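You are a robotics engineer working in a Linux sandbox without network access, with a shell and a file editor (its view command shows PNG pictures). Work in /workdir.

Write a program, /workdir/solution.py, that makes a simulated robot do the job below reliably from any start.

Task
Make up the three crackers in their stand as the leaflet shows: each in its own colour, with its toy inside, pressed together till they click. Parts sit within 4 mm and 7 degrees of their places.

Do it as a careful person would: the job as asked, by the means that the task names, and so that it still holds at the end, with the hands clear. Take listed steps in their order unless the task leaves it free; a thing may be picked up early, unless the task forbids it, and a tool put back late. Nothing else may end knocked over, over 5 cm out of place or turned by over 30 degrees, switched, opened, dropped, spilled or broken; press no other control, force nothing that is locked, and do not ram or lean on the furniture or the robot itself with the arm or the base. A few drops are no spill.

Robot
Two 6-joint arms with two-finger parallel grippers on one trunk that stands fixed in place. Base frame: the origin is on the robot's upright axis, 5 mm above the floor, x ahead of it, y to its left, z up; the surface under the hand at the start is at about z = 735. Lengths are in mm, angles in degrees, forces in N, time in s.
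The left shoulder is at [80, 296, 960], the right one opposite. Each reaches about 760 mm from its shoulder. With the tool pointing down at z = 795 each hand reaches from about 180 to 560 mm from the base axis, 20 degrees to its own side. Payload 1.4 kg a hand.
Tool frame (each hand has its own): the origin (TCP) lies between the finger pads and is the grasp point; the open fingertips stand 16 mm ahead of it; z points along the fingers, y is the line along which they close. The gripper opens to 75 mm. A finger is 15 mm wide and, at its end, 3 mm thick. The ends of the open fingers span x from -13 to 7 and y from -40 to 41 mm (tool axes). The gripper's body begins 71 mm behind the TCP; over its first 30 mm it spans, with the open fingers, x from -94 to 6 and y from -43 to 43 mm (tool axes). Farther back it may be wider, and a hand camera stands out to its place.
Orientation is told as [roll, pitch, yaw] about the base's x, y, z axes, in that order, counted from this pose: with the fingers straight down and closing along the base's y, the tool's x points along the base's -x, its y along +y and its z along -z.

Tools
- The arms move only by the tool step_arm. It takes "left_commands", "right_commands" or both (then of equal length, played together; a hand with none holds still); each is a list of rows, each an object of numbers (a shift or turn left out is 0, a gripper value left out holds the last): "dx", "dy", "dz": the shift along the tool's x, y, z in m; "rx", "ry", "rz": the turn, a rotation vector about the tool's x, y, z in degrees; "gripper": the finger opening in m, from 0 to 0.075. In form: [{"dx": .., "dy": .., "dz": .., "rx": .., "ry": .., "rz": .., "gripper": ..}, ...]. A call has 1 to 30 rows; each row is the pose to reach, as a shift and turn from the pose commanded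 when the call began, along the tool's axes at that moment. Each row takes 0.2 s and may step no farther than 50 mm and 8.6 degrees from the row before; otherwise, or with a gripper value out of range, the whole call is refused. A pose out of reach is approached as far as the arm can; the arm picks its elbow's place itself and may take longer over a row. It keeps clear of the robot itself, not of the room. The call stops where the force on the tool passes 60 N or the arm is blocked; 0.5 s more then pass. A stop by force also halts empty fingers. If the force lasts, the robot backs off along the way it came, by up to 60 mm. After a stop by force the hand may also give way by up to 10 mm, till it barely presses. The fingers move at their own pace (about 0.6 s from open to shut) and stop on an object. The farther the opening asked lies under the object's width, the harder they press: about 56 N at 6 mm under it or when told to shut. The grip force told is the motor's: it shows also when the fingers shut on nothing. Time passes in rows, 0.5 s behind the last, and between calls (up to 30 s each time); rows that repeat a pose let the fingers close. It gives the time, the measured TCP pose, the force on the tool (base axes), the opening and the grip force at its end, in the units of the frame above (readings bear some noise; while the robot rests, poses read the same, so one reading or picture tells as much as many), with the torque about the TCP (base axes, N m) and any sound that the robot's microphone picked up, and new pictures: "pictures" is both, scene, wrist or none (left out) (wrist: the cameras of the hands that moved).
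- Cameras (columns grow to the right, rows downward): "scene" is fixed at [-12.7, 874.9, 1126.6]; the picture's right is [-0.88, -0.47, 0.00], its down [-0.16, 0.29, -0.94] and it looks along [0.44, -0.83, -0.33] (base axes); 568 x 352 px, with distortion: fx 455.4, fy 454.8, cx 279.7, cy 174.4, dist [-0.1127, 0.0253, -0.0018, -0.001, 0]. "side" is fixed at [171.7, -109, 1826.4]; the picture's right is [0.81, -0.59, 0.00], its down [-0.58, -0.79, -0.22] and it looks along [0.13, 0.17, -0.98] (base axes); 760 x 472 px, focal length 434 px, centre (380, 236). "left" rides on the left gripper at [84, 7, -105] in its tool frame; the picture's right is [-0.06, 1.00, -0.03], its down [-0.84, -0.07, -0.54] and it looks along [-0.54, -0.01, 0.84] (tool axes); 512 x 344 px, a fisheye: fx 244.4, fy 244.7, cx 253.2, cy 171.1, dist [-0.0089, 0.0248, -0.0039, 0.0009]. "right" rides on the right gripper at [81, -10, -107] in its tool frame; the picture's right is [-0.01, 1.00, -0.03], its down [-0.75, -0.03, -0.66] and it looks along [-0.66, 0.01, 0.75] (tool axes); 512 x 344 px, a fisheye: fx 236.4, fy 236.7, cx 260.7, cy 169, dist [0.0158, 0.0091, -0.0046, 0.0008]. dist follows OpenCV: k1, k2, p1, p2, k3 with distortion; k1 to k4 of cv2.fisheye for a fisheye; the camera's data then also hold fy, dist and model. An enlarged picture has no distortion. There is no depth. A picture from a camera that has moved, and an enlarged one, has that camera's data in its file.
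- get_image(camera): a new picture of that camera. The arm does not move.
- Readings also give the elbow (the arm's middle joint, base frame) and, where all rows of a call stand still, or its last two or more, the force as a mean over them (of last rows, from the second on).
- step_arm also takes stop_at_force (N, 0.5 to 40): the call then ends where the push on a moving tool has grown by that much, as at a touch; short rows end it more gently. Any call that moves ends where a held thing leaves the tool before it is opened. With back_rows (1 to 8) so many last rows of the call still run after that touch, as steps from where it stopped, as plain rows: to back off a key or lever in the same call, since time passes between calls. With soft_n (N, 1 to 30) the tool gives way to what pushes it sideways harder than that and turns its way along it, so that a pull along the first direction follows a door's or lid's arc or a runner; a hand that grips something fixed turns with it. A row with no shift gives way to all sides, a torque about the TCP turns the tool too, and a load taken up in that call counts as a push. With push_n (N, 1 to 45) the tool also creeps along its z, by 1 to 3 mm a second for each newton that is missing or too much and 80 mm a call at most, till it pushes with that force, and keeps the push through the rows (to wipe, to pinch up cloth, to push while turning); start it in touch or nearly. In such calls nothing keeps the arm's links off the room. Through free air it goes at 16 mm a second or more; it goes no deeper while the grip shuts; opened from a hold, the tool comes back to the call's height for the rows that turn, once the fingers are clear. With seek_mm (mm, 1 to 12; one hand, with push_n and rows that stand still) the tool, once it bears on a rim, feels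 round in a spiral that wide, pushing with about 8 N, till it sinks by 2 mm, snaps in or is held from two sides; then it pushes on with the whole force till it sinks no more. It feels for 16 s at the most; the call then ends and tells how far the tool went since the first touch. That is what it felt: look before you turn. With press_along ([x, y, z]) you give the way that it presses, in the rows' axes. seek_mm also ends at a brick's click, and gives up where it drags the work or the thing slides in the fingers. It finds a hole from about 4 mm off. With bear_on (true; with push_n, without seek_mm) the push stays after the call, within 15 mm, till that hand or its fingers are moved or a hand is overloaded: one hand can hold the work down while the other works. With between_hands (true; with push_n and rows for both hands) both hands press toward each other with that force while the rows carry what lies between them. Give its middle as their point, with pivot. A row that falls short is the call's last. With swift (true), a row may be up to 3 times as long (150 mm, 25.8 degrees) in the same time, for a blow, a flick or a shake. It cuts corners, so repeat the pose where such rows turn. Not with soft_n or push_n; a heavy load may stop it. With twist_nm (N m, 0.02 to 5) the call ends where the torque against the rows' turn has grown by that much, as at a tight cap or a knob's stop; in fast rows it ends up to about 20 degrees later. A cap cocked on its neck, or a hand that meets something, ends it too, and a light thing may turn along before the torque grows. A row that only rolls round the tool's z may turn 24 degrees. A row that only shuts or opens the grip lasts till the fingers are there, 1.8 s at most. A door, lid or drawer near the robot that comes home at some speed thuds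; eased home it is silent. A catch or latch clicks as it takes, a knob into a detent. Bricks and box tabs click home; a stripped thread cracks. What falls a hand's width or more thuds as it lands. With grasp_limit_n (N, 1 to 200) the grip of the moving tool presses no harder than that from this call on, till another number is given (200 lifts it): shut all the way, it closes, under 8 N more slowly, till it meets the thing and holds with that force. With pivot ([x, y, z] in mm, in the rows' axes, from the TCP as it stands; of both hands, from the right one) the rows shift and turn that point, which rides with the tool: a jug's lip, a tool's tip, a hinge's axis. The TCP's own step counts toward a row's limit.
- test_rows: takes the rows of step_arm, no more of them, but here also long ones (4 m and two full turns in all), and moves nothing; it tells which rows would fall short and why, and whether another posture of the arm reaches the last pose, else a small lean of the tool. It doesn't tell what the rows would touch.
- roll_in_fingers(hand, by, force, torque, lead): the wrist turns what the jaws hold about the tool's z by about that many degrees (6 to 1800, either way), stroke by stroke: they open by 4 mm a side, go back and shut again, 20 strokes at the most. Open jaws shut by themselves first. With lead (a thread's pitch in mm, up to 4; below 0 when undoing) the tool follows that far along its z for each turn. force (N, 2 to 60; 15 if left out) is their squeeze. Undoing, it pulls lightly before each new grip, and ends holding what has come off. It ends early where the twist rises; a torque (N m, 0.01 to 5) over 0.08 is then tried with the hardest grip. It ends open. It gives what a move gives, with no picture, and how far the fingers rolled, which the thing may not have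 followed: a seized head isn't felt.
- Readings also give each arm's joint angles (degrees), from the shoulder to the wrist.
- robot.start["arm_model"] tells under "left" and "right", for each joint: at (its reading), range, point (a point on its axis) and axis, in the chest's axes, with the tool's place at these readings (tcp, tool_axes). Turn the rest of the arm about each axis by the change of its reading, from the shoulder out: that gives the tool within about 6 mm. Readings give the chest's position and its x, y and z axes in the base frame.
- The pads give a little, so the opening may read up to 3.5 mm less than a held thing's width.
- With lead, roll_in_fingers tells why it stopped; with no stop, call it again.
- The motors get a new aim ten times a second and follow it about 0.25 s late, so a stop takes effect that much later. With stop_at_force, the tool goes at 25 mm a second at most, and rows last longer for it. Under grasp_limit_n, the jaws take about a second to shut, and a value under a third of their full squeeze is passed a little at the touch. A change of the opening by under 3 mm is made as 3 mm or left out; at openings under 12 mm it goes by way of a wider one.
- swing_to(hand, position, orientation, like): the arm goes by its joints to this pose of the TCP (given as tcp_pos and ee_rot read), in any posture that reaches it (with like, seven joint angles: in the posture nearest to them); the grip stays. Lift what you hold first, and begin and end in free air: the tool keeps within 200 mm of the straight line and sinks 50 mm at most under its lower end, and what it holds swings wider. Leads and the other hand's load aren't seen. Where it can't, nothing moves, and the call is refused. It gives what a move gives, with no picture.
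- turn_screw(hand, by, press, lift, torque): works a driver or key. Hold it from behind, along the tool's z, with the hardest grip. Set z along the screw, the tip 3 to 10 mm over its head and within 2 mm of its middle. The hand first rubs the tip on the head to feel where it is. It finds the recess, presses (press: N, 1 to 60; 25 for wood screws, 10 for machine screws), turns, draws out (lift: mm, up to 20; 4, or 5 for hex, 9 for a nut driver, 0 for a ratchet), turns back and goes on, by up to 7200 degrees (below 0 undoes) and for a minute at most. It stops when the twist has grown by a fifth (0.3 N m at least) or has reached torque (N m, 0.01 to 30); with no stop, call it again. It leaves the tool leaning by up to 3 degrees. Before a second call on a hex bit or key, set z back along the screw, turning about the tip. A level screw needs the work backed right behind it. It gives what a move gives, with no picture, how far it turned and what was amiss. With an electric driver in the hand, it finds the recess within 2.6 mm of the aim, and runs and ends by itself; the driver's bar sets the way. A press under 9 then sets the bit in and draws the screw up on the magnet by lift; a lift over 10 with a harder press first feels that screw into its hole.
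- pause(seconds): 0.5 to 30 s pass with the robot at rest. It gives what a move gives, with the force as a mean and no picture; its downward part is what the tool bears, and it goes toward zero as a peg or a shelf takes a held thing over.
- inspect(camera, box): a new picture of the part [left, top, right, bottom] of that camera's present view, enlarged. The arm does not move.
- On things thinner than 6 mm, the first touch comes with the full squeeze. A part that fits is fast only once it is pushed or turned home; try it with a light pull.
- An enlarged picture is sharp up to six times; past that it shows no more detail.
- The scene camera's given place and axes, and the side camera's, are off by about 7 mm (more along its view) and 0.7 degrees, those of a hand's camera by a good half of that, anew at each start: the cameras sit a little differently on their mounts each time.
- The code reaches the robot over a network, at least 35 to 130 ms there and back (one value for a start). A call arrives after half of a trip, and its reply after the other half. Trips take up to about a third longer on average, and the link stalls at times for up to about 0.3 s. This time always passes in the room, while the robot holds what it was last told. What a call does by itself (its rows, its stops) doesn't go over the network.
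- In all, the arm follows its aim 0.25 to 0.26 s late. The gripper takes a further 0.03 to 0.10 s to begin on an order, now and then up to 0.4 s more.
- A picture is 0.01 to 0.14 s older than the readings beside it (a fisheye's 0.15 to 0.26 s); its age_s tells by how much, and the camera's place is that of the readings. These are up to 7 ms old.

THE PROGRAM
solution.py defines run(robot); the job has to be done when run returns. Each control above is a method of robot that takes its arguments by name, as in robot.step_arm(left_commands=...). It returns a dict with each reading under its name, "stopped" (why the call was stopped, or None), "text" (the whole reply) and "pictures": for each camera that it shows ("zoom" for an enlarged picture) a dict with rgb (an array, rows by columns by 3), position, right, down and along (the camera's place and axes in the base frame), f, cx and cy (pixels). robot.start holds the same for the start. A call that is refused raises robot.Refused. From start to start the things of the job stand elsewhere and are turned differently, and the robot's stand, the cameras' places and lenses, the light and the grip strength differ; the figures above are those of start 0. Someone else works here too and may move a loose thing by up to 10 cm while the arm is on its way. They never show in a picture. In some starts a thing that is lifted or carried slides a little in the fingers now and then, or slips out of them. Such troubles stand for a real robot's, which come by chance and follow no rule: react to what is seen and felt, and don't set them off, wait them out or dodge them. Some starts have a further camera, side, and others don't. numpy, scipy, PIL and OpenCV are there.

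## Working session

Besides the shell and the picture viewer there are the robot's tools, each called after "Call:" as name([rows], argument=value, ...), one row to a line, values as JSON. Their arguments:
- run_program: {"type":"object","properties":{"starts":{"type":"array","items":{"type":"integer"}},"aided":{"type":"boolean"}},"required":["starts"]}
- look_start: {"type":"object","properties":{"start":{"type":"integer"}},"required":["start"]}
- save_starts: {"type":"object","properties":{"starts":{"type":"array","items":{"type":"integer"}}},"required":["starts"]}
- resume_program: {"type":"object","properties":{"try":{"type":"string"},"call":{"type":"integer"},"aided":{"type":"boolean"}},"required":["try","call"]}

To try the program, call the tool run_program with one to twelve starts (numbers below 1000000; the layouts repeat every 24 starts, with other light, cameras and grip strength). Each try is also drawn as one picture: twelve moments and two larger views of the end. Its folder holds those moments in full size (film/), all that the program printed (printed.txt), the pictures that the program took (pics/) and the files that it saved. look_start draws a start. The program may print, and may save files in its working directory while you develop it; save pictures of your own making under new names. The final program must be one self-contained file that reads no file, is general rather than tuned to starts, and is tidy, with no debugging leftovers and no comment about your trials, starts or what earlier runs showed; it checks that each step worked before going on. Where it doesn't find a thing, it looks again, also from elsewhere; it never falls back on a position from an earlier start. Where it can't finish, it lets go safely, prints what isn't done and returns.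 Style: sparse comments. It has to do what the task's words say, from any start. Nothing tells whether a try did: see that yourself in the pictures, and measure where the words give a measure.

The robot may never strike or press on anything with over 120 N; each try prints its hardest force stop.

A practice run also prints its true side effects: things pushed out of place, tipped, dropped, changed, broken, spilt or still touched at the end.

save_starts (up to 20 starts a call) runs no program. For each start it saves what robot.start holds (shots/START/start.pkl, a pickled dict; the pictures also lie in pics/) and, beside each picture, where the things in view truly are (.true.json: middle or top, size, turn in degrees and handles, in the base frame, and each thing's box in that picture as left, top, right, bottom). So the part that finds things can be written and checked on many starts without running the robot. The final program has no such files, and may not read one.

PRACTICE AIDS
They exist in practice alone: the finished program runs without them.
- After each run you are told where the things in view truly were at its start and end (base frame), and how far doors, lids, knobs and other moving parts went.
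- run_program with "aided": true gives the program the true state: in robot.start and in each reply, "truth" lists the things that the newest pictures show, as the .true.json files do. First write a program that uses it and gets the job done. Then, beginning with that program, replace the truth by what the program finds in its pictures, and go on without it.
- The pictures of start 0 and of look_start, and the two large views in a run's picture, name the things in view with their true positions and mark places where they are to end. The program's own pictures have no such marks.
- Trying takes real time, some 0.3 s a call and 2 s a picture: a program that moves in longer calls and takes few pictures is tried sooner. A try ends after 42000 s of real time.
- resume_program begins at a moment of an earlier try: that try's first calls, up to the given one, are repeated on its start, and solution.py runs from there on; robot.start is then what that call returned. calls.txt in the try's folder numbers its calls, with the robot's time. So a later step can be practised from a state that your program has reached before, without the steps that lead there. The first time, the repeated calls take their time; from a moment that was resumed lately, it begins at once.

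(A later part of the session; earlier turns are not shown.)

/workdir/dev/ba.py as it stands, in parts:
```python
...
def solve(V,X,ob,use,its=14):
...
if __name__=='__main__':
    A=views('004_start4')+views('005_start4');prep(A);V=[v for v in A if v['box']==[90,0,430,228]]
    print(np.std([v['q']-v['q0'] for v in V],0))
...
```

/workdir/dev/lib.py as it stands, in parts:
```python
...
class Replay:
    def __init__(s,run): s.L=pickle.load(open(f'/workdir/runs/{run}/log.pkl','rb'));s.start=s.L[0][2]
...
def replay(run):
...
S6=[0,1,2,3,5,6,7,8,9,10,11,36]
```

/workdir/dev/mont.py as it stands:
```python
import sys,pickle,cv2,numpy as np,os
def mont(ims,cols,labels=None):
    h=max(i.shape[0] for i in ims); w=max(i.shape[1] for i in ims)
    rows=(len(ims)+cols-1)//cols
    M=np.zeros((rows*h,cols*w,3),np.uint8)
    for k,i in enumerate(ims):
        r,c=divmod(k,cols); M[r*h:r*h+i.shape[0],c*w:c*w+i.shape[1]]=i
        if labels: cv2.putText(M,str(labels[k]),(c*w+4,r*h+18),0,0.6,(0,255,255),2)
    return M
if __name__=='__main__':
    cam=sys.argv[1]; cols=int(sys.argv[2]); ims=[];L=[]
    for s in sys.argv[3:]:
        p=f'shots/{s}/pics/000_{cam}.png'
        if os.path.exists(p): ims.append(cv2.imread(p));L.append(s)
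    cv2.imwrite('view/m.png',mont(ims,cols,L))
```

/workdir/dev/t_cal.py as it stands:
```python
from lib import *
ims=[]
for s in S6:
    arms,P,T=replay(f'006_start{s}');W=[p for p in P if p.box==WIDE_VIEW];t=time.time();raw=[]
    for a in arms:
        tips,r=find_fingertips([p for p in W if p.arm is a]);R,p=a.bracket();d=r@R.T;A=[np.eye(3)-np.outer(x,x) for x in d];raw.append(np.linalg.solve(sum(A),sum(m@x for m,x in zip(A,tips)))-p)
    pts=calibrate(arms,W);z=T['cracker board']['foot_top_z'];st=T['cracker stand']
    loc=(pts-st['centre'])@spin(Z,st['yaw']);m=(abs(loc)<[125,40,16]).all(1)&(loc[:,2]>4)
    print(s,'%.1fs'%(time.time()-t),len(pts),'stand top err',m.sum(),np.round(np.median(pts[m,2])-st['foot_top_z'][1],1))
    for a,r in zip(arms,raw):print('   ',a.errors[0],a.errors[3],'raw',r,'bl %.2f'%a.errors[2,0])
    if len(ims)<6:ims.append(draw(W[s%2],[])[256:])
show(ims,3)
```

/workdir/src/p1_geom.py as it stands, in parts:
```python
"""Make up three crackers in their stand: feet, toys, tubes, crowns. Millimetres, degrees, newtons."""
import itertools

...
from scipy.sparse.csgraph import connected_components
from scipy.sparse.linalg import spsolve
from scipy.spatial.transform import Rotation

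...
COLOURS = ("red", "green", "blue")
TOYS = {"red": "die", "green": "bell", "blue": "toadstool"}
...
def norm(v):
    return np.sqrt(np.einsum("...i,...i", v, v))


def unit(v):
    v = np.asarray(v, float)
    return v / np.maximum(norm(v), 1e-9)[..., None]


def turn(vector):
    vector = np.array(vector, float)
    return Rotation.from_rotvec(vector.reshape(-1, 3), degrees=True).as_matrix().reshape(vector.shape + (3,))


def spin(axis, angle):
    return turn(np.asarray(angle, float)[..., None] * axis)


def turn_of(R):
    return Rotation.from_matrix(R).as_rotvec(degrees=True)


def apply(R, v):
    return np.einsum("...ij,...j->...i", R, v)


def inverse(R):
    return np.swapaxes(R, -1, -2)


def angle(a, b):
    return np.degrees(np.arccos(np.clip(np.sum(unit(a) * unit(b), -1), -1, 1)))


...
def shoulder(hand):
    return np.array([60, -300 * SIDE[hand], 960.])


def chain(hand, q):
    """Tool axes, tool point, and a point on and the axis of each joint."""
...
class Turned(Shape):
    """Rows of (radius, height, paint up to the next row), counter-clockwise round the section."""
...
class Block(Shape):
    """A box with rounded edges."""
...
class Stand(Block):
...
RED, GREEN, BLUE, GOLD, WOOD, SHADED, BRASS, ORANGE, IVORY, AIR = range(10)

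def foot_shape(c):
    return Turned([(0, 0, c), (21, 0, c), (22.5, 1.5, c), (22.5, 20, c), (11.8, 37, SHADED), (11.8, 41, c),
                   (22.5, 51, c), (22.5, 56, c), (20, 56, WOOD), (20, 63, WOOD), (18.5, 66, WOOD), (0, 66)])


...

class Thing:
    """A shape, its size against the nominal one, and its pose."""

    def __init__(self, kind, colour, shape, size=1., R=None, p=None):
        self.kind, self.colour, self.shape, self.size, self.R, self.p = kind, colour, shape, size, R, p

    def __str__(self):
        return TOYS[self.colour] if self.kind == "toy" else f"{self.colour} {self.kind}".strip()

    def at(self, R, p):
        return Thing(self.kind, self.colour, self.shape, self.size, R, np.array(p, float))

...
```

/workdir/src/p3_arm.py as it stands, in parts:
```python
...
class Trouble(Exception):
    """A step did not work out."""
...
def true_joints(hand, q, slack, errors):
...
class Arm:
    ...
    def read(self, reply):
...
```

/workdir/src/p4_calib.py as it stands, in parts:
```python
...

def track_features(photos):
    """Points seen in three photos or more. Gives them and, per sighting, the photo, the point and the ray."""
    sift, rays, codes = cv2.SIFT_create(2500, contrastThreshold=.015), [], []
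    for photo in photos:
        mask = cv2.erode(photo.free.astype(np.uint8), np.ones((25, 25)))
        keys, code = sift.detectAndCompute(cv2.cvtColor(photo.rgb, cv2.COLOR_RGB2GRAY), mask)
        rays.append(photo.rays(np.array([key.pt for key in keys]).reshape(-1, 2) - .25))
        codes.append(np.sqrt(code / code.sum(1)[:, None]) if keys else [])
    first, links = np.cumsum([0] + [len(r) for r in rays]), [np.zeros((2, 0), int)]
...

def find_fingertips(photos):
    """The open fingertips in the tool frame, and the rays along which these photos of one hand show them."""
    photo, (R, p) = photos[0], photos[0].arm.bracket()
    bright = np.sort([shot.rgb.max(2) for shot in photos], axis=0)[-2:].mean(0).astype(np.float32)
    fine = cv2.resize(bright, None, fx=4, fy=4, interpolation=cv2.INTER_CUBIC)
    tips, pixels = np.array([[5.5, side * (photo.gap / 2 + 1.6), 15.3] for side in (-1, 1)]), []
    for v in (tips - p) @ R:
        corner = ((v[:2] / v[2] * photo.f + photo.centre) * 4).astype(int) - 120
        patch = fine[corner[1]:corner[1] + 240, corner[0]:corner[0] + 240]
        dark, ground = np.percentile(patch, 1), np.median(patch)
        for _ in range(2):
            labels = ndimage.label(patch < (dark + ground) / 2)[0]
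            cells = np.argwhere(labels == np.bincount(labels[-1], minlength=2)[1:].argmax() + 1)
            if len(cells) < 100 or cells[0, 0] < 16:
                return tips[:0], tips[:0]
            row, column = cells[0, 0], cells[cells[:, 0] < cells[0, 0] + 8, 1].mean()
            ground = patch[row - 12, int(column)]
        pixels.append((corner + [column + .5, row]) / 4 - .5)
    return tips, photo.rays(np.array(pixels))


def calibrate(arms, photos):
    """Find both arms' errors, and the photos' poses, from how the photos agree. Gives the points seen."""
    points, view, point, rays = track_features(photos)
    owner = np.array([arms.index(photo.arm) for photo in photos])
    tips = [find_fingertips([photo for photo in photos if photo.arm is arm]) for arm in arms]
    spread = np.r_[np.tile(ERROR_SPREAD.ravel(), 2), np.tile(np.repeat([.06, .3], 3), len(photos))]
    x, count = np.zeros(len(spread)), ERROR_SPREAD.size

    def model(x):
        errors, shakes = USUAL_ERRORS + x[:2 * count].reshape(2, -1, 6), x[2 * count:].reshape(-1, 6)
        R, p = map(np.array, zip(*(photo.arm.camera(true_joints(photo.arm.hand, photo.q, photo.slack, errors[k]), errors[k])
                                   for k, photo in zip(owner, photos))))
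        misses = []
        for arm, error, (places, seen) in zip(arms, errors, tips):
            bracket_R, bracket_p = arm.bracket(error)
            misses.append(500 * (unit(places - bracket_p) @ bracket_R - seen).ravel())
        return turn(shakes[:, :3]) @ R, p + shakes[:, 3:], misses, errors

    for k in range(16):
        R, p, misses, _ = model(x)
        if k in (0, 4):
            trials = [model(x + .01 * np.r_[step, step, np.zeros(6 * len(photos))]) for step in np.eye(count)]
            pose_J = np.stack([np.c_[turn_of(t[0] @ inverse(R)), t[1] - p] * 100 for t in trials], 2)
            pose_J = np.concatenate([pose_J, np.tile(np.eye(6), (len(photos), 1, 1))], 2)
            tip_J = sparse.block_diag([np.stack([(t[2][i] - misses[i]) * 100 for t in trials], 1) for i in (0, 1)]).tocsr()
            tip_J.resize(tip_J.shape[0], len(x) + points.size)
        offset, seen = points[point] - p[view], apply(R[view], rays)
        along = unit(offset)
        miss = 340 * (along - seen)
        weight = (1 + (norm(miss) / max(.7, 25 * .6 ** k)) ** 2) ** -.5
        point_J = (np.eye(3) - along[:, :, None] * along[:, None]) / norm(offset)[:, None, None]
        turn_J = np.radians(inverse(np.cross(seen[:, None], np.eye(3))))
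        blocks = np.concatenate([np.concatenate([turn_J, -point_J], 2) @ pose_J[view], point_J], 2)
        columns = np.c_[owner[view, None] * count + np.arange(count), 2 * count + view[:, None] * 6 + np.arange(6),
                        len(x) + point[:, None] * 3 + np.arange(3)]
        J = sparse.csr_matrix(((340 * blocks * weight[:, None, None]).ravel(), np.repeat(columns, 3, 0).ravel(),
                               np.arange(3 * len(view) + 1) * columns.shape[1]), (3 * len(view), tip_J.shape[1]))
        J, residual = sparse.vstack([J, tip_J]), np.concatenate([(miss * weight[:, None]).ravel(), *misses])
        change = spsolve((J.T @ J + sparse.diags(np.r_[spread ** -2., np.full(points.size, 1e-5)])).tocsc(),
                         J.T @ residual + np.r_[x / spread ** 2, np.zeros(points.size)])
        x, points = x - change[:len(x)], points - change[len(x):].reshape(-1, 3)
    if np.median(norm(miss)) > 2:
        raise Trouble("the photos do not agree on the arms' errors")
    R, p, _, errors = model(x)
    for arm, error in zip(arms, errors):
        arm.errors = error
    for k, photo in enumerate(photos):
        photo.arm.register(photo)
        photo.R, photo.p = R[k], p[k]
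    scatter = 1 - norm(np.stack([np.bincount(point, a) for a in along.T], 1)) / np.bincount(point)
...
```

View /workdir/view/m.png

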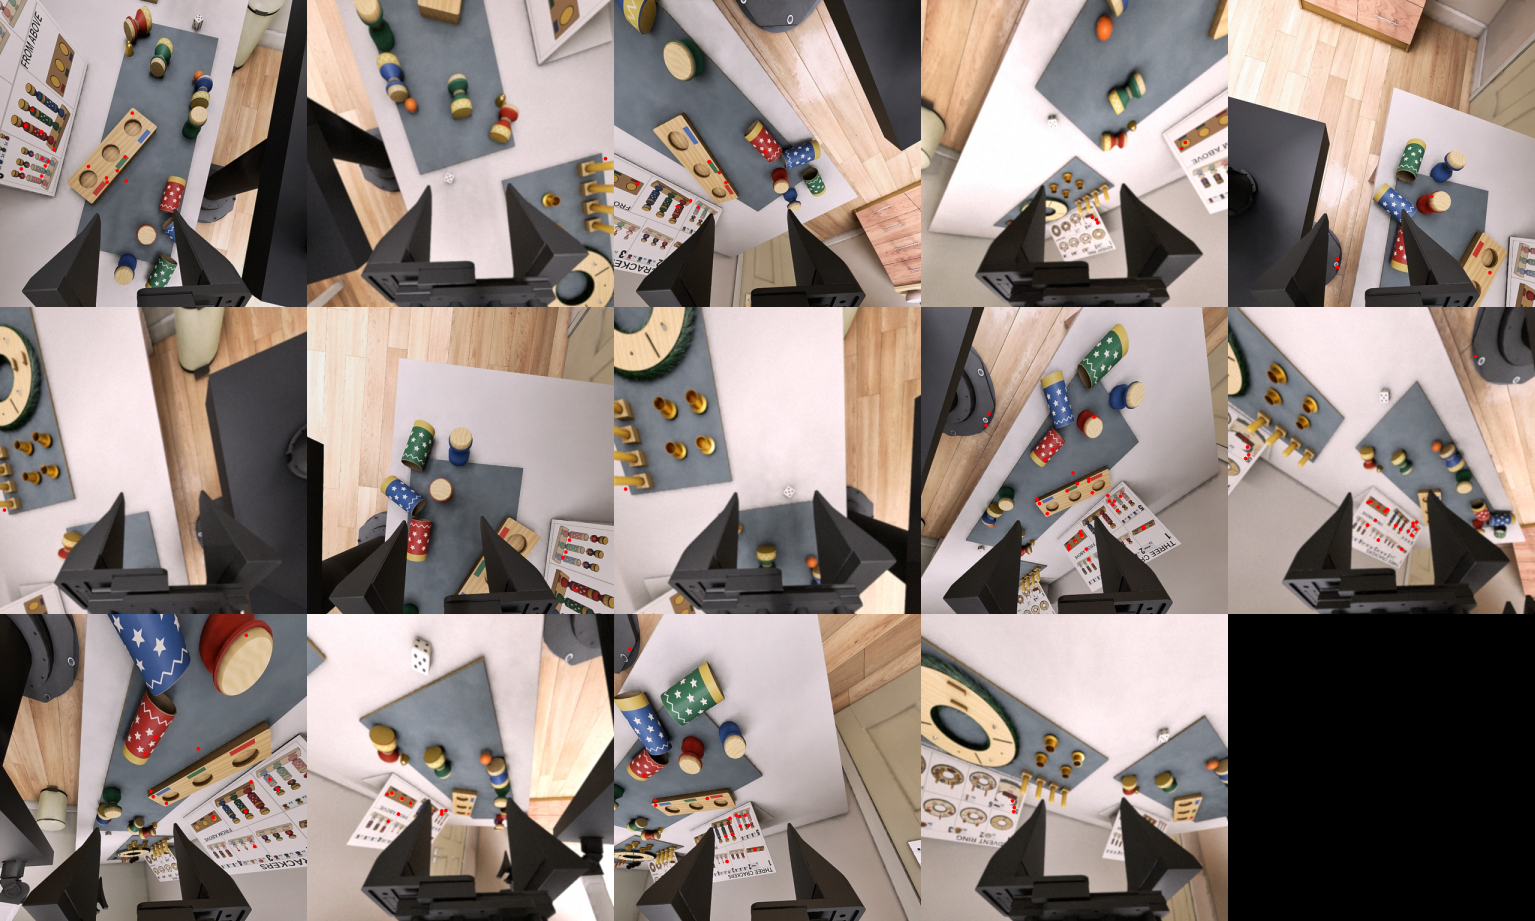

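```bash
cd /workdir/src && python3 - <<'E'
s=open('p4_calib.py').read()
a=s.index('def track_features');b=s.index('def find_fingertips')
s=s[:a]+'''def find_features(photo):
    """Rays and codes of the corners in a photo, as it is and as it would look from straight above."""
    sift, rays, codes = cv2.SIFT_create(1500, contrastThreshold=.012), [], []
    grey, clear = cv2.cvtColor(photo.rgb, cv2.COLOR_RGB2GRAY), cv2.erode(photo.free.astype(np.uint8), np.ones((21, 21)))
    K = np.array([[photo.f, 0, photo.centre[0]], [0, photo.f, photo.centre[1]], [0, 0, 1]])
    for warp, size in (np.eye(3), grey.shape[::-1]), (K @ photo.R.T @ np.c_[Y, X, [130, -750, 755] - photo.p], (1500, 700)):
        image, mask = (cv2.warpPerspective(a, warp, size, flags=cv2.INTER_LINEAR | cv2.WARP_INVERSE_MAP, borderMode=border)
                       for a, border in ((grey, cv2.BORDER_REPLICATE), (clear, cv2.BORDER_CONSTANT)))
        keys, code = sift.detectAndCompute(image, cv2.erode(mask, np.ones((9, 9))))
        if keys:
            v = np.array([key.pt + (1.25,) for key in keys]) @ warp.T - warp.sum(1) / 4
            rays.append(photo.rays(v[:, :2] / v[:, 2:])[v[:, 2] > 0])
            codes.append(np.sqrt(code / code.sum(1)[:, None])[v[:, 2] > 0])
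    return np.vstack(rays + [np.zeros((0, 3))]), np.vstack(codes + [np.zeros((0, 128), np.float32)])


def track_features(photos, features, tolerance):
    """Points seen in several photos. Gives them and, per sighting, the photo, the point and the ray."""
    (rays, codes), links = zip(*features), [np.zeros((2, 0), int)]
    first, directions = np.cumsum([0] + [len(r) for r in rays]), [r @ p.R.T for r, p in zip(rays, photos)]
    for i, j in itertools.combinations(np.flatnonzero(np.diff(first) > 20), 2):
        base = unit(photos[j].p - photos[i].p)
        possible = abs(unit(np.cross(base, directions[i])) @ directions[j].T) < np.radians(tolerance)
        alike = codes[i] @ codes[j].T * (possible & ((directions[i] @ base)[:, None] > directions[j] @ base))
        b, (second, best) = alike.argmax(1), np.partition(alike, -2, axis=1)[:, -2:].T
        a = np.flatnonzero((1 - best < np.minimum(.5 * (1 - second), .06)) & (alike.argmax(0)[b] == np.arange(len(b))))
        links.append(np.array([a + first[i], b[a] + first[j]]))
    links, rays, directions = np.hstack(links), np.vstack(rays), np.vstack(directions)
    view = np.repeat(np.arange(len(photos)), np.diff(first))
    track = connected_components(sparse.coo_matrix((np.ones(links.shape[1]), links), (len(rays),) * 2), False)[1]
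    eyes, points, sightings = np.array([photo.p for photo in photos])[view], [], []
    for label in np.flatnonzero(np.bincount(track) >= 2):
        k = np.flatnonzero(track == label)
        k = k[np.unique(view[k], return_index=True)[1]]
        across = np.eye(3) - directions[k, :, None] * directions[k, None, :]
        if np.linalg.eigvalsh(across.sum(0))[0] > .005:
            point = np.linalg.solve(across.sum(0), apply(across, eyes[k]).sum(0))
            if angle(point - eyes[k], directions[k]).max() < tolerance and norm(point - eyes[k]).min() > 100:
                sightings += [(i, len(points)) for i in k]
                points.append(point)
    if len(points) < 30:
        raise Trouble("the cameras show too little to find the arms' errors")
    k, point = np.array(sightings).T
    return np.array(points), view[k], point, rays[k]


'''+s[b:]
s=s.replace('''    points, view, point, rays = track_features(photos)
''','''    features = [find_features(photo) for photo in photos]
''')
s=s.replace('''    for k in range(16):
        R, p, misses, _ = model(x)
        if k in (0, 4):
''','''    for k in range(22):
        R, p, misses, _ = model(x)
        if k in (0, 10, 16):
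            for photo, pose in zip(photos, zip(R, p)):
                photo.R, photo.p = pose
            points, view, point, rays = track_features(photos, features, {0: 12, 10: 1.5, 16: .5}[k])
''').replace("max(.7, 25 * .6 ** k)","max(.6, 25 * .65 ** k)")
open('p4_calib.py','w').write(s)
E
cd ../dev && python3 t_cal.py
```

```text
0 18.0s 679 stand top err 11 -5.5
    [ 2.36  0.15  1.11  2.61  2.92 -1.59] [ 0.1   0.25 -0.53  1.55  1.97 -1.84] raw [ 1.85  2.42 -1.51] bl 0.11
    [ 1.7   0.08  0.28 -0.5   0.89  1.61] [-0.06 -0.11 -0.01 -3.34  0.05  3.62] raw [-3.75  0.18  3.76] bl 0.15
1 28.0s 669 stand top err 28 -4.4
    [0.41 0.42 0.23 0.23 2.17 2.99] [ 0.38 -0.3  -0.13 -2.94 -6.8   3.22] raw [-3.86 -7.55  3.12] bl 0.17
    [-0.23  0.49  0.11  1.22 -0.16 -0.93] [-0.16  0.15  0.05  1.98  0.74 -4.2 ] raw [ 2.29  1.09 -4.07] bl 0.13
2 19.7s 793 stand top err 33 -4.5
    [ 1.49  0.05  0.27  2.13 -0.99  1.92] [ 0.09  0.09 -0.25 -0.38 -6.5   2.66] raw [-0.45 -6.51  3.07] bl 0.13
    [ 2.66 -0.04 -0.26 -2.1   1.74 -1.14] [ 0.21 -0.11  0.18  9.19 -0.98 -7.35] raw [ 8.37 -1.58 -6.85] bl 0.13
3 19.1s 993 stand top err 47 -4.8
    [ 0.64  0.11  0.43 -1.61  0.42 -0.21] [-0.49  0.03 -0.3   0.34  1.91 -1.82] raw [ 0.02  3.37 -1.34] bl 0.14
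    [ 0.17 -0.03  0.72 -2.84 -0.43  1.23] [-0.06 -0.18  0.23 -1.14 -4.17 -3.81] raw [-1.92 -4.26 -3.77] bl 0.14
5 20.7s 634 stand top err 18 -3.3
    [-1.72  0.09  0.23 -1.78 -0.12 -0.86] [-0.01 -0.04 -0.04 -1.44  3.12  6.18] raw [-1.74  3.14  6.48] bl 0.16
    [-1.42  0.23  0.96  2.01  0.16 -1.25] [-0.62  0.2   0.09  1.41 -3.09 -1.29] raw [ 1.71 -1.67 -1.12] bl 0.14
6 20.1s 1014 stand top err 16 -5.4
    [-1.13 -0.06  0.75 -2.23  0.77 -3.55] [ 0.   -0.56  0.17 -2.25  1.68  5.36] raw [-3.74  1.46  5.2 ] bl 0.15
    [-1.6   0.36  0.47  1.82  0.44  2.24] [  0.28  -0.34  -0.12   4.55  -1.87 -12.59] raw [  3.8   -2.37 -13.15] bl 0.13
7 20.0s 1021 stand top err 6 -3.3
    [-0.34 -0.11  0.89 -2.09 -0.89 -2.43] [ 0.44  0.23 -0.22  7.17  1.52 -2.01] raw [ 7.76  0.77 -2.02] bl 0.15
    [-0.49  0.05  0.77 -1.77 -0.86  1.16] [-0.15 -0.08 -0.25  0.24  0.6  -3.39] raw [-0.03  1.32 -3.57] bl 0.14
8 23.1s 869 stand top err 18 -4.6
    [-0.71  0.67 -0.03 -0.24 -1.49 -1.68] [ 0.2  -0.21 -0.16 -1.35 -1.77  5.35] raw [-2.18 -2.12  5.45] bl 0.17
    [ 0.13  0.43  0.55 -0.35  1.15  1.3 ] [ 0.11  0.06 -0.24 -2.76 -0.83  4.73] raw [-2.99 -0.72  5.15] bl 0.14
9 16.2s 756 stand top err 90 -3.0
    [ 2.44  0.19  0.39  1.38  1.78 -0.96] [ 0.07  0.26 -0.25  1.5  -2.04  3.12] raw [ 1.87 -1.93  3.42] bl 0.15
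    [ 1.79 -0.26  0.03 -3.62 -0.2   2.1 ] [ 0.42  0.29  0.34 -2.76  1.26 -4.31] raw [-2.22 -0.1  -3.77] bl 0.18
10 24.6s 681 stand top err 40 -2.4
    [ 0.14  0.09  0.11  3.62 -2.49 -2.82] [-0.05  0.39 -0.3  -6.16  0.09  0.88] raw [-5.88  0.55  1.84] bl 0.15
    [ 1.6   0.27 -0.42  2.36  2.3   1.13] [-0.22 -0.35  0.32 -5.35 -4.    2.49] raw [-6.76 -3.84  2.97] bl 0.14
11 22.0s 621 stand top err 41 -4.4
    [ 0.1   0.33  0.15  1.69 -0.88  0.19] [-0.03  0.23  0.23  0.33  0.49  3.66] raw [0.64 0.14 4.27] bl 0.17
    [ 0.23  0.43 -0.18  0.69 -0.92  0.56] [-0.27  0.04  0.19  2.41 -1.69 -2.88] raw [ 2.33 -1.24 -2.73] bl 0.15
36 24.8s 1041 stand top err 65 -4.9
    [-0.08  0.36 -0.25 -2.71  0.31  1.04] [-0.33 -0.27  0.05 -0.29 -1.32 -1.05] raw [-1.34 -0.65 -1.06] bl 0.15
    [ 0.01  0.12  0.25 -3.29 -0.54 -3.17] [ 0.15  0.17  0.11  0.43 -0.15 -0.67] raw [ 0.31 -0.48  0.02] bl 0.15
```

View /workdir/view/m.png

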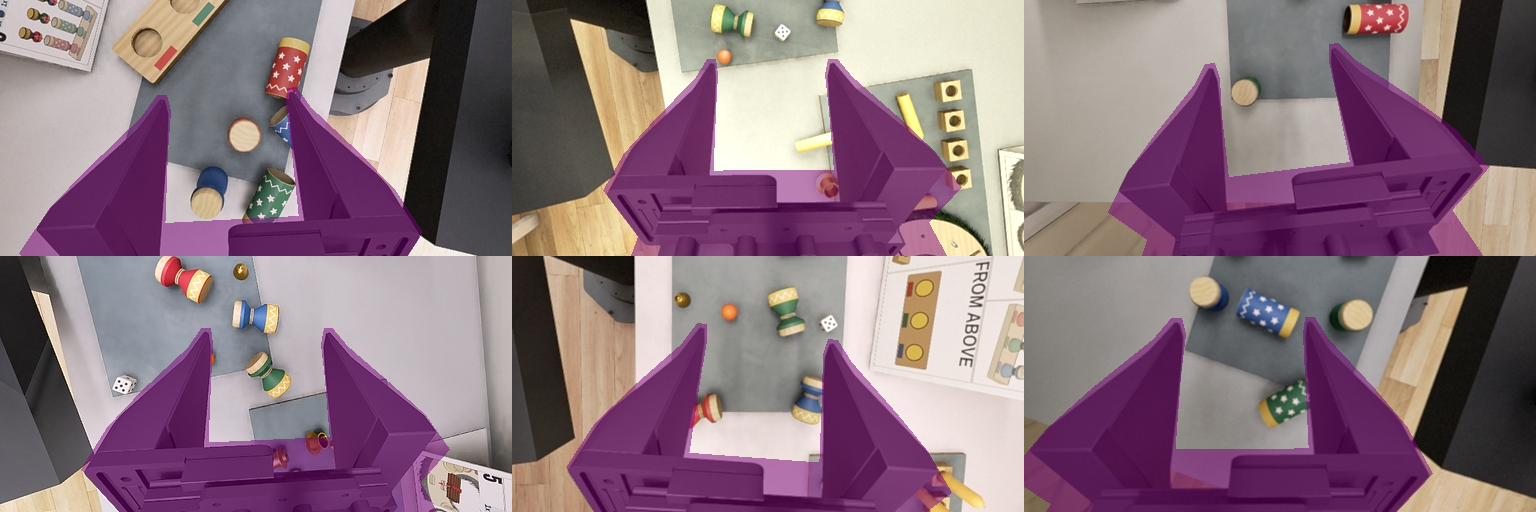

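```bash
cd /workdir/src && python3 - <<'E'
s=open('p1_geom.py').read()
a=s.index('def foot_shape');b=s.index('class Thing')
s=s[:a]+'''@functools.cache
def shape_of(kind, colour):
    if kind == "stand":
        return Stand()
    c = COLOURS.index(colour)
    if kind == "foot":
        return Turned([(0, 0, c), (21.1, 0, c), (22.5, 1.2, c), (22.5, 19.6, c), (11.8, 37, SHADED), (11.6, 41.3, c),
                       (22.4, 51.1, c), (22.4, 56.2, c), (20.2, 56.2, WOOD), (20.2, 63, WOOD), (18.7, 66, WOOD), (0, 66)])
    if kind == "crown":
        return Turned([(0, 0, WOOD), (18.7, 0, WOOD), (20.2, 3, WOOD), (20.2, 9.8, c), (22.4, 9.8, c), (22.4, 14.9, c),
                       (11.6, 24.7, SHADED), (11.8, 29, c), (22.5, 46.4, GOLD), (22.5, 64.6, c), (21.1, 66, GOLD), (0, 66)])
    if kind == "tube":
        return Turned([(20.4, 0, SHADED), (22.5, 0, c), (22.5, 70.8, GOLD), (22.5, 85, SHADED), (20.4, 85, SHADED), (20.4, 0)])
    if TOYS[colour] == "die":
        return Block((21, 21, 21), 2, IVORY)
    if TOYS[colour] == "bell":
        return Turned([(0, 0, BRASS), (12.4, 0, BRASS), (11.6, 1.7, BRASS), (9.7, 6.7, BRASS), (9, 15.7, BRASS),
                       (6.3, 20.3, BRASS), (2.4, 21.8, BRASS), (3.5, 25.8, BRASS), (0, 28)])
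    return Turned([(0, 0, IVORY), (9, 0, IVORY), (9.5, 3.6, IVORY), (7.1, 13.4, ORANGE), (12.5, 14, ORANGE),
                   (12.5, 17.7, ORANGE), (9.1, 23.9, ORANGE), (0, 27.5)])


'''+s[b:]
s=s.replace("import itertools","import functools\nimport itertools")
s=s.replace('''    def __init__(self, kind, colour, shape, size=1., R=None, p=None):
        self.kind, self.colour, self.shape, self.size, self.R, self.p = kind, colour, shape, size, R, p''','''    def __init__(self, kind, colour="", size=1., R=None, p=None):
        self.kind, self.colour, self.shape, self.size, self.R, self.p = kind, colour, shape_of(kind, colour), size, R, p
        self.key = kind, colour''').replace("Thing(self.kind, self.colour, self.shape, self.size,","Thing(self.kind, self.colour, self.size,")
open('p1_geom.py','w').write(s)
E
cd ../dev && cat >> lib.py <<'E'
def tname(kind,c): return 'cracker stand' if kind=='stand' else {'red':'wooden die','green':'little brass bell','blue':'toy toadstool'}[c] if kind=='toy' else f'{c} cracker {kind}'
KEYS=[('stand','')]+[(k,c) for k in('foot','toy','tube','crown') for c in COLOURS]
def tthings(T,k,c):
    t=T.get(tname(k,c));s=T['cracker stand']['size'][0]/260
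    return [] if t is None else [Thing(k,c,s,spin(Z,t['yaw'])@spin(X,g*t['tilt']),np.array(t['centre'],float)) for g in((1,-1) if t['tilt'] else (1,))]
E
cat > t1.py <<'E'
from lib import *
import cProfile,pstats
for s in (0,1,2,6):
    arms,P,T=replay(f'006_start{s}');W=[p for p in P if p.box==WIDE_VIEW]
    if s==0:
        pr=cProfile.Profile();pts=pr.runcall(calibrate,arms,W);pstats.Stats(pr).sort_stats('tottime').print_stats(5)
    else: calibrate(arms,W)
    print(s)
    for k,c in KEYS:
        if k=='toy':continue
        r=[fit(t,[p for p in W if norm(p.p-t.p)<600],spans=(20,12,8,5,3,2),noise=.4,loose=(20,)*6+(3,)) for t in tthings(T,k,c)]
        if r:
            f,q=max(r,key=lambda a:a[1]);t=tthings(T,k,c)[0]
            if q>.45:print('  ',f,t.p,f.p-t.p,'%.3f %.2f'%(f.size/t.size,q))
E
python3 t1.py | cut -c1-150 | grep -v '^$'
```

```text
         1025593 function calls (1025421 primitive calls) in 18.219 seconds
   Ordered by: internal time
   List reduced from 346 to 5 due to restriction <5>
   ncalls  tottime  percall  cumtime  percall filename:lineno(function)
      282    6.984    0.025    6.984    0.025 {method 'partition' of 'numpy.ndarray' objects}
       28    3.080    0.110    3.080    0.110 {method 'detectAndCompute' of 'cv2.Feature2D' objects}
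        3    2.597    0.866   11.907    3.969 /workdir/src/p4_calib.py:21(track_features)
       22    2.124    0.097    2.124    0.097 {built-in method scipy.sparse.linalg._dsolve._superlu.gssv}
      554    1.514    0.003    1.514    0.003 {method 'argmax' of 'numpy.ndarray' objects}
0
   red foot [411. 362. 780.] [-22.7    5.04  -5.2 ] 0.996 0.69
   green foot [352.  46. 780.] [-13.89   4.02  -3.69] 1.000 0.51
   blue foot [441. 459. 776.] [-25.59   5.54  -6.63] 0.997 0.63
   red tube [366. 249. 768.] [-19.9    3.48  -4.51] 0.999 0.76
   blue tube [324. 345. 767.] [-22.37   2.01  -2.93] 1.000 0.78
1
   stand [474.  64. 761.] [-9.1  -1.47 -6.16] 1.003 0.67
   red foot [592.  62. 783.] [-8.82 -2.73 -8.75] 0.972 0.60
   green foot [369. 146. 783.] [-8.54 -2.09 -4.05] 0.987 0.50
   red tube [484. 332. 773.] [-8.13 -2.1  -6.82] 0.987 0.71
   green tube [588. 379. 773.] [-7.94 -3.05 -9.63] 0.982 0.48
   blue tube [518. 421. 764.] [-8.16 -2.82 -7.62] 0.982 0.46
   red crown [ 540. -177.  773.] [-9.76 -2.02 -8.09] 0.986 0.49
   green crown [ 398. -241.  773.] [-9.88 -1.17 -4.85] 0.993 0.66
2
   stand [409. -60. 761.] [-2.71 10.04 -4.93] 1.005 0.72
   red foot [392. 178. 783.] [-10.92  11.36  -2.62] 0.994 0.73
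   green foot [468. 366. 783.] [-17.06  14.    -5.42] 0.998 0.50
   blue foot [508. 122. 783.] [-8.41 15.17 -6.48] 0.988 0.54
   red tube [273. 242. 772.] [-12.11   7.21  -0.57] 0.999 0.90
   green tube [335.  20. 772.] [-5.06  8.07 -3.53] 1.000 0.56
   blue tube [255. 159. 772.] [-10.5    7.04  -0.46] 1.004 0.57
   green crown [ 435. -210.  773.] [ 2.73 11.14 -4.34] 1.001 0.58
   blue crown [ 513. -268.  773.] [ 5.02 13.19 -5.32] 1.000 0.46
6
   stand [483.  15. 759.] [ -6.88 -11.61  -8.44] 1.000 0.69
   red foot [506. 201. 783.] [ -0.4  -13.51  -9.01] 0.986 0.55
   green foot [306. 277. 783.] [ 1.18 -8.88 -4.33] 0.993 0.60
   blue foot [521. 308. 783.] [  1.23 -14.36  -9.45] 0.993 0.54
   red tube [333. 131. 771.] [-2.8  -8.8  -5.19] 0.993 0.71
   green tube [352. 436. 769.] [  3.96 -10.35  -5.78] 0.986 0.70
   blue tube [428. 309. 771.] [  1.18 -11.9   -7.  ] 1.002 0.64
   red crown [ 375. -255.  772.] [-13.61  -8.71  -5.02] 0.997 0.68
   green crown [ 362. -163.  772.] [-11.05  -7.69  -5.11] 1.004 0.59
   blue crown [ 448. -252.  772.] [-13.34 -10.47  -7.22] 1.005 0.60
```

```bash
cd /workdir/src && python3 - <<'E'
s=open('p4_calib.py').read()
s=s.replace('''        b, (second, best) = alike.argmax(1), np.partition(alike, -2, axis=1)[:, -2:].T
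        a = np.flatnonzero((1 - best < np.minimum(.5 * (1 - second), .06)) & (alike.argmax(0)[b] == np.arange(len(b))))
''','''        b, best, mutual = alike.argmax(1), alike.max(1), alike.max(0)
        alike[np.arange(len(b)), b] = 0
        a = np.flatnonzero((1 - best < np.minimum(.5 * (1 - alike.max(1)), .06)) & (mutual[b] == best))
''').replace("[r @ p.R.T for r, p in zip(rays, photos)]","[np.float32(r @ p.R.T) for r, p in zip(rays, photos)]")
open('p4_calib.py','w').write(s)
E
cd ../dev && cat > t2.py <<'E'
from lib import *
import lib
src=open('/workdir/src/p4_calib.py').read().replace("np.repeat([.06, .3], 3)","np.repeat([1, 5.], 3)")
exec(src)
out={}
for s in [4]+S6:
    if s==4:
        arms,P,T=replay('004_start4');a2,P2,_=replay('005_start4')
        for p in P2:p.arm=arms[a2.index(p.arm)]
        P+=P2
    else: arms,P,T=replay(f'006_start{s}')
    W=[p for p in P if p.box==WIDE_VIEW];calibrate(arms,W);A=[];B=[]
    for k,c in KEYS:
        if k=='toy':continue
        r=[fit(t,[p for p in W if norm(p.p-t.p)<600],spans=(20,12,8,5,3,2),noise=.4,loose=(20,)*6+(3,)) for t in tthings(T,k,c)]
        if r:
            f,q=max(r,key=lambda a:a[1]);t=tthings(T,k,c)[0]
            if q>.45:A.append(f.p);B.append(t.p)
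    A,B=np.array(A),np.array(B)
    if len(A)<5:continue
    a,b=A-A.mean(0),B-B.mean(0);R=Rotation.align_vectors(b,a)[0].as_matrix();sc=(b*(a@R.T)).sum()/(a*a).sum()
    print(s,len(W),len(A),turn_of(R),'scale %.4f'%sc,'res',np.std(sc*a@R.T-b,0))
    for arm in arms: out[s,arm.hand]=dict(mount=arm.mount,err=arm.errors,V=[(p.q,p.slack,R@p.R,sc*R@(p.p-A.mean(0))+B.mean(0)) for p in W if p.arm is arm])
pickle.dump(out,open('poses.pkl','wb'))
E
python3 t2.py
```

```text
Still running in the background as job /tmp/bash_jobs.1000/663c3ce7a2a5 (pid 2259).
```

```bash
cat /tmp/bash_jobs.1000/663c3ce7a2a5/stdout; free -m; top -bn1 | head -12
```

```text
               total        used        free      shared  buff/cache   available
Mem:            3983         785        3013          13         404        3198
Swap:              0           0           0
top - 00:22:00 up 55 min,  0 users,  load average: 1.30, 1.24, 0.94
Tasks: 89 total, 2 running, 87 sleep, 0 d-sleep, 0 stopped, 0 zombie
%Cpu(s): 95.2 us,  2.4 sy,  0.0 ni,  0.0 id,  0.0 wa,  0.0 hi,  0.0 si,  2.4 st 
MiB Mem :   3983.7 total,   3035.1 free,    763.1 used,    405.9 buff/cache     
MiB Swap:      0.0 total,      0.0 free,      0.0 used.   3220.7 avail Mem 

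  PID USER      PR  NI    VIRT    RES    SHR S  %CPU  %MEM     TIME+ COMMAND
 2263 agent     20   0  903816 471704  61380 R 196.5  11.6  11:36.26 python3.13
    1 root      10 -10   65188  13048  10100 S   0.0   0.3   0:09.13 process_a+
    2 root      20   0       0      0      0 S   0.0   0.0   0:00.00 kthreadd
    3 root      20   0       0      0      0 S   0.0   0.0   0:00.00 pool_work+
    4 root       0 -20       0      0      0 I   0.0   0.0   0:00.00 kworker/R+
```

```bash
kill -- -$(cat /tmp/bash_jobs.1000/663c3ce7a2a5/pid); cd /workdir/src && python3 - <<'E'
s=open('p4_calib.py').read()
a=s.index("        change = spsolve(");b=s.index("    if np.median(norm(miss))")
s=s[:a]+'''        A, B = J[:, :len(x)], J[:, len(x):]
        own = (B.T @ B + 1e-5 * sparse.eye(points.size)).tobsr((3, 3))
        own.data, shared, pull = np.linalg.inv(own.data), (B.T @ A).toarray(), B.T @ residual
        change = np.linalg.solve((A.T @ A).toarray() + np.diag(spread ** -2.) - shared.T @ (own @ shared),
                                 A.T @ residual + x / spread ** 2 - shared.T @ (own @ pull))
        x, points = x - change, points - (own @ (pull - shared @ change)).reshape(-1, 3)
'''+s[b:]
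s=s.replace("sparse.vstack([J, tip_J]),",'sparse.vstack([J, tip_J], "csr"),')
open('p4_calib.py','w').write(s)
s=open('p1_geom.py').read().replace("from scipy.sparse.linalg import spsolve\n","");open('p1_geom.py','w').write(s)
E
cd ../dev; sed -i '1i import os;os.environ["OPENBLAS_NUM_THREADS"]="1"' lib.py; sed -i 's/W=\[p for p in P if p.box==WIDE_VIEW\];calibrate(arms,W);A/W=[p for p in P if p.box==WIDE_VIEW];t0=time.time();calibrate(arms,W);print("%.0fs"%(time.time()-t0),end=" ");A/' t2.py; timeout 560 python3 -u t2.py
```

```text
103s 4 56 9 [ 0.21 -0.78 -0.79] scale 0.9946 res [0.19 0.22 0.26]
11s 0 14 7 [ 0.08 -0.97 -0.96] scale 1.0068 res [0.19 0.25 0.22]
13s 1 14 7 [-0.02 -1.13  0.21] scale 1.0045 res [0.17 0.36 0.42]
9s 2 14 8 [ 0.45 -0.4  -0.88] scale 1.0038 res [0.6  0.45 0.93]
12s 3 14 10 [-0.2  -1.47 -0.97] scale 1.0038 res [0.47 0.89 1.04]
11s 5 14 9 [-0.57 -1.1   1.11] scale 0.9975 res [0.62 0.39 0.55]
12s 6 14 10 [-0.47 -1.2   1.12] scale 1.0050 res [0.39 0.44 0.26]
12s 7 14 9 [ 0.09 -0.94  0.01] scale 1.0025 res [0.32 0.32 0.23]
13s 8 14 9 [-0.12 -1.09  0.15] scale 0.9999 res [0.34 0.22 0.25]
11s 9 14 8 [ 0.26 -1.12 -1.92] scale 1.0023 res [0.43 0.24 0.32]
14s 10 14 10 [-0.03 -0.33 -0.29] scale 0.9907 res [0.62 0.41 0.48]
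13s 11 14 7 [ 0.17 -0.69 -0.49] scale 1.0009 res [0.43 0.29 0.3 ]
16s 36 14 8 [ 0.02 -1.08 -0.09] scale 1.0021 res [0.23 0.15 0.39]
```

```bash
cd /workdir/dev && cat > t3.py <<'E'
from lib import *
D=pickle.load(open('poses.pkl','rb'))
def load(h,q): e=np.zeros((4,6));e[1]=1;return true_joints(h,q,0,e)-q
SIG=dict(off=[1,1,1,3,3,3],cam=[.4,.4,.4,5,5,5],sag=[.01,.1,.1,.5,.5,.5],play=[.2]*6,base=[8,8,8],tilt=[1,1],gain=[1]*6,ecc=[.5]*12,skew=[.5]*18,link=[3]*18)
def model(h,d,P):
    Q=np.array([v[0] for v in d['V']]);G=d.setdefault('G',None)
    if G is None:G=d['G']=np.array([load(h,q) for q in Q])
    S=np.c_[[v[1] for v in d['V']],np.tanh(G[:,1:]/.05)];r=np.radians(Q)
    q=Q+P['off']+P['sag']*G+P['play']*S+P['gain']*(r-r.mean(0))+P['ecc'][:6]*np.sin(r)+P['ecc'][6:]*np.cos(r)
    R,p,pts,ax=chain(h,q);p=p+R@(d['mount'][1]+P['cam'][3:]);R=R@turn(P['cam'][:3])@d['mount'][0]
    Rb=turn(np.r_[P['tilt'],0]);B=shoulder(h)
    return Rb@R,(p-B)@Rb.T+B+P['base']
def solve(key,use):
    d=D[key];sig=np.concatenate([SIG[k] for k in use]);Rt=np.array([v[2] for v in d['V']]);pt=np.array([v[3] for v in d['V']])
    def un(x):
        P={k:np.zeros(len(v)) for k,v in SIG.items()};i=0
        for k in use:P[k]=x[i:i+len(SIG[k])];i+=len(SIG[k])
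        return P
    def res(x):
        P=un(x);R,p=model(key[1],d,P);return np.r_[np.c_[(p-pt)/.5,turn_of(R@inverse(Rt))/.08].ravel(),x/sig,(P['cam']-d['err'][3])[3:]/1]
    r=least_squares(res,sig*0.,loss='soft_l1');e=r.fun[:6*len(pt)].reshape(-1,6);P=un(r.x)
    print(key,'pos %.2f rot %.3f'%(np.median(norm(e[:,:3]))*.5,np.median(norm(e[:,3:]))*.08),' '.join(f'{k}{P[k]}' for k in use if k not in('cam',)).replace('  ',' '));return P
for h in SIDE:
    for ex in([],['base','tilt'],['base','tilt','gain'],['base','tilt','ecc']):solve((4,h),['off','cam','sag','play']+ex)
R=[]
import io,contextlib
for k in D:
    with contextlib.redirect_stdout(io.StringIO()):R.append(solve(k,['off','cam','sag','play','base','tilt']))
    print(k,R[-1]['base'],R[-1]['tilt'])
for n in['off','sag','play','base','tilt']:print(n,np.mean([r[n] for r in R],0),np.std([r[n] for r in R],0))
E
python3 t3.py
```

```text
(4, 'left') pos 2.77 rot 0.323 off[-0.25 0.4 -1.02 1.32 -0.19 5.26] sag[ 0.  0.02 0.01 0.61 0.03 -0. ] play[ 0.11 0.01 -0.03 0.01 0.  0. ]
(4, 'left') pos 0.57 rot 0.094 off[0.21 0.12 0.16 0.9 0.07 5.88] sag[-0.  0.05 0.02 0.33 0.48 -0. ] play[0.13 0.  0.01 0.07 0.12 0. ] base[ 4.32 -4.95 0.5 ] tilt[ 0.06 -0.7 ]
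(4, 'left') pos 0.58 rot 0.088 off[0.2 0.19 0.13 0.84 0.04 5.88] sag[ 0.  0.05 0.02 0.46 0.11 -0. ] play[ 0.15 0.01 0.01 0.06 0.11 -0. ] base[ 4.33 -4.87 0.71] tilt[ 0.06 -0.7 ] gain[ 0.02 0.12 0.1  0.16 -0.21 -0.04]
(4, 'left') pos 0.54 rot 0.090 off[ 0.18 -0.07 0.25 0.83 0.09 5.82] sag[ 0.  0.07 0.03 0.4  0.18 -0. ] play[ 0.15 -0.  0.01 0.05 0.12 -0. ] base[ 4.39 -4.86 0.67] tilt[ 0.06 -0.69] ecc[ 0.03 -0.02 -0.2  0.08 -0.17 -0.08 0.01 0.1 -0.04 -0.03 -0.02 0.07]
(4, 'right') pos 2.14 rot 0.391 off[ 1.5 -1.06 0.73 -1.18 3.39 -0.78] sag[-0.  0.07 -0.04 0.32 -0.15 -0. ] play[ 0.11 -0.03 0.02 0.01 0.1  0. ]
(4, 'right') pos 0.42 rot 0.087 off[ 0.73 0.17 -0.47 -0.56 2.83 -1.49] sag[0.  0.04 0.03 0.36 0.65 0. ] play[ 0.14 0.01 -0.02 0.04 0.07 -0. ] base[-4.66 3.94 -2.75] tilt[ 0.21 -0.85]
(4, 'right') pos 0.37 rot 0.076 off[ 0.73 -0.08 -0.59 -0.43 2.87 -1.5 ] sag[ 0.  0.07 0.04 0.17 0.09 -0. ] play[ 0.14 -0.  -0.02 0.06 0.06 -0. ] base[-4.58 4.04 -2.93] tilt[ 0.22 -0.86] gain[ 0.05 -0.21 -0.01 -0.17 -0.32 -0.06]
(4, 'right') pos 0.37 rot 0.070 off[ 0.52 -0.04 -0.47 -0.57 2.79 -1.52] sag[-0.  0.07 0.02 0.24 0.17 0. ] play[ 0.14 -0.  -0.02 0.04 0.06 -0. ] base[-4.52 4.05 -3.01] tilt[ 0.23 -0.87] ecc[ 0.15 -0.21 0.02 -0.05 -0.31 -0.07 0.17 0.04 0.02 0.21 0.04 0.04]
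(4, 'left') [ 4.32 -4.95  0.5 ] [ 0.06 -0.7 ]
(4, 'right') [-4.66  3.94 -2.75] [ 0.21 -0.85]
(0, 'left') [15.54  5.2  -2.04] [ 0.15 -1.33]
(0, 'right') [ 0.81 -0.38  2.15] [-0.04 -0.74]
(1, 'left') [ 3.11  0.73 -1.52] [ 0.12 -1.43]
(1, 'right') [ 5.44 -0.67 -3.47] [-0.07 -1.18]
(2, 'left') [5.56 0.93 2.41] [ 0.62 -0.95]
(2, 'right') [-8.02 -1.53  3.72] [0.46 0.09]
(3, 'left') [-3.42  3.5   0.47] [-0.41 -1.04]
(3, 'right') [-12.7    0.91  -5.  ] [-0.46 -2.18]
(5, 'left') [-1.88 -2.29 -5.76] [-0.53 -1.26]
(5, 'right') [12.51  0.15 -2.07] [-0.57 -1.11]
(6, 'left') [-4.52  1.22  0.49] [-0.61 -1.42]
(6, 'right') [ 9.12  0.26 -1.95] [-0.13 -1.15]
(7, 'left') [-4.89  1.37  1.63] [-0.04 -1.34]
(7, 'right') [-4.   -0.46 -1.46] [ 0.13 -0.85]
(8, 'left') [ 0.55 -1.21 -1.35] [-0.22 -1.15]
(8, 'right') [2.81 1.05 0.39] [ 0.14 -1.33]
(9, 'left') [ 7.23  5.23 -2.39] [ 0.1 -0.7]
(9, 'right') [-16.54   3.97  -2.4 ] [ 0.12 -1.64]
(10, 'left') [16.39 -8.99 -5.76] [-0.41 -0.4 ]
(10, 'right') [10.07  1.21  0.73] [ 0.68 -0.26]
(11, 'left') [ 8.62 -0.13  1.59] [ 0.1  -0.67]
(11, 'right') [ 4.09 -0.18 -1.8 ] [ 0.08 -1.04]
(36, 'left') [-11.28   0.53   0.76] [-0.06 -1.28]
(36, 'right') [-12.74   1.08   1.3 ] [ 0.2  -0.82]
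off [ 0.09  0.38  0.11 -0.11  0.32  0.05] [0.44 0.39 0.55 2.09 1.36 2.01]
sag [-0.    0.03  0.03  0.33  0.48 -0.  ] [0.   0.02 0.03 0.16 0.28 0.  ]
play [0.15 0.01 0.   0.11 0.12 0.  ] [0.03 0.01 0.02 0.06 0.07 0.  ]
base [ 0.83  0.4  -0.91] [8.68 2.9  2.45]
tilt [-0.01 -1.03] [0.33 0.45]
```

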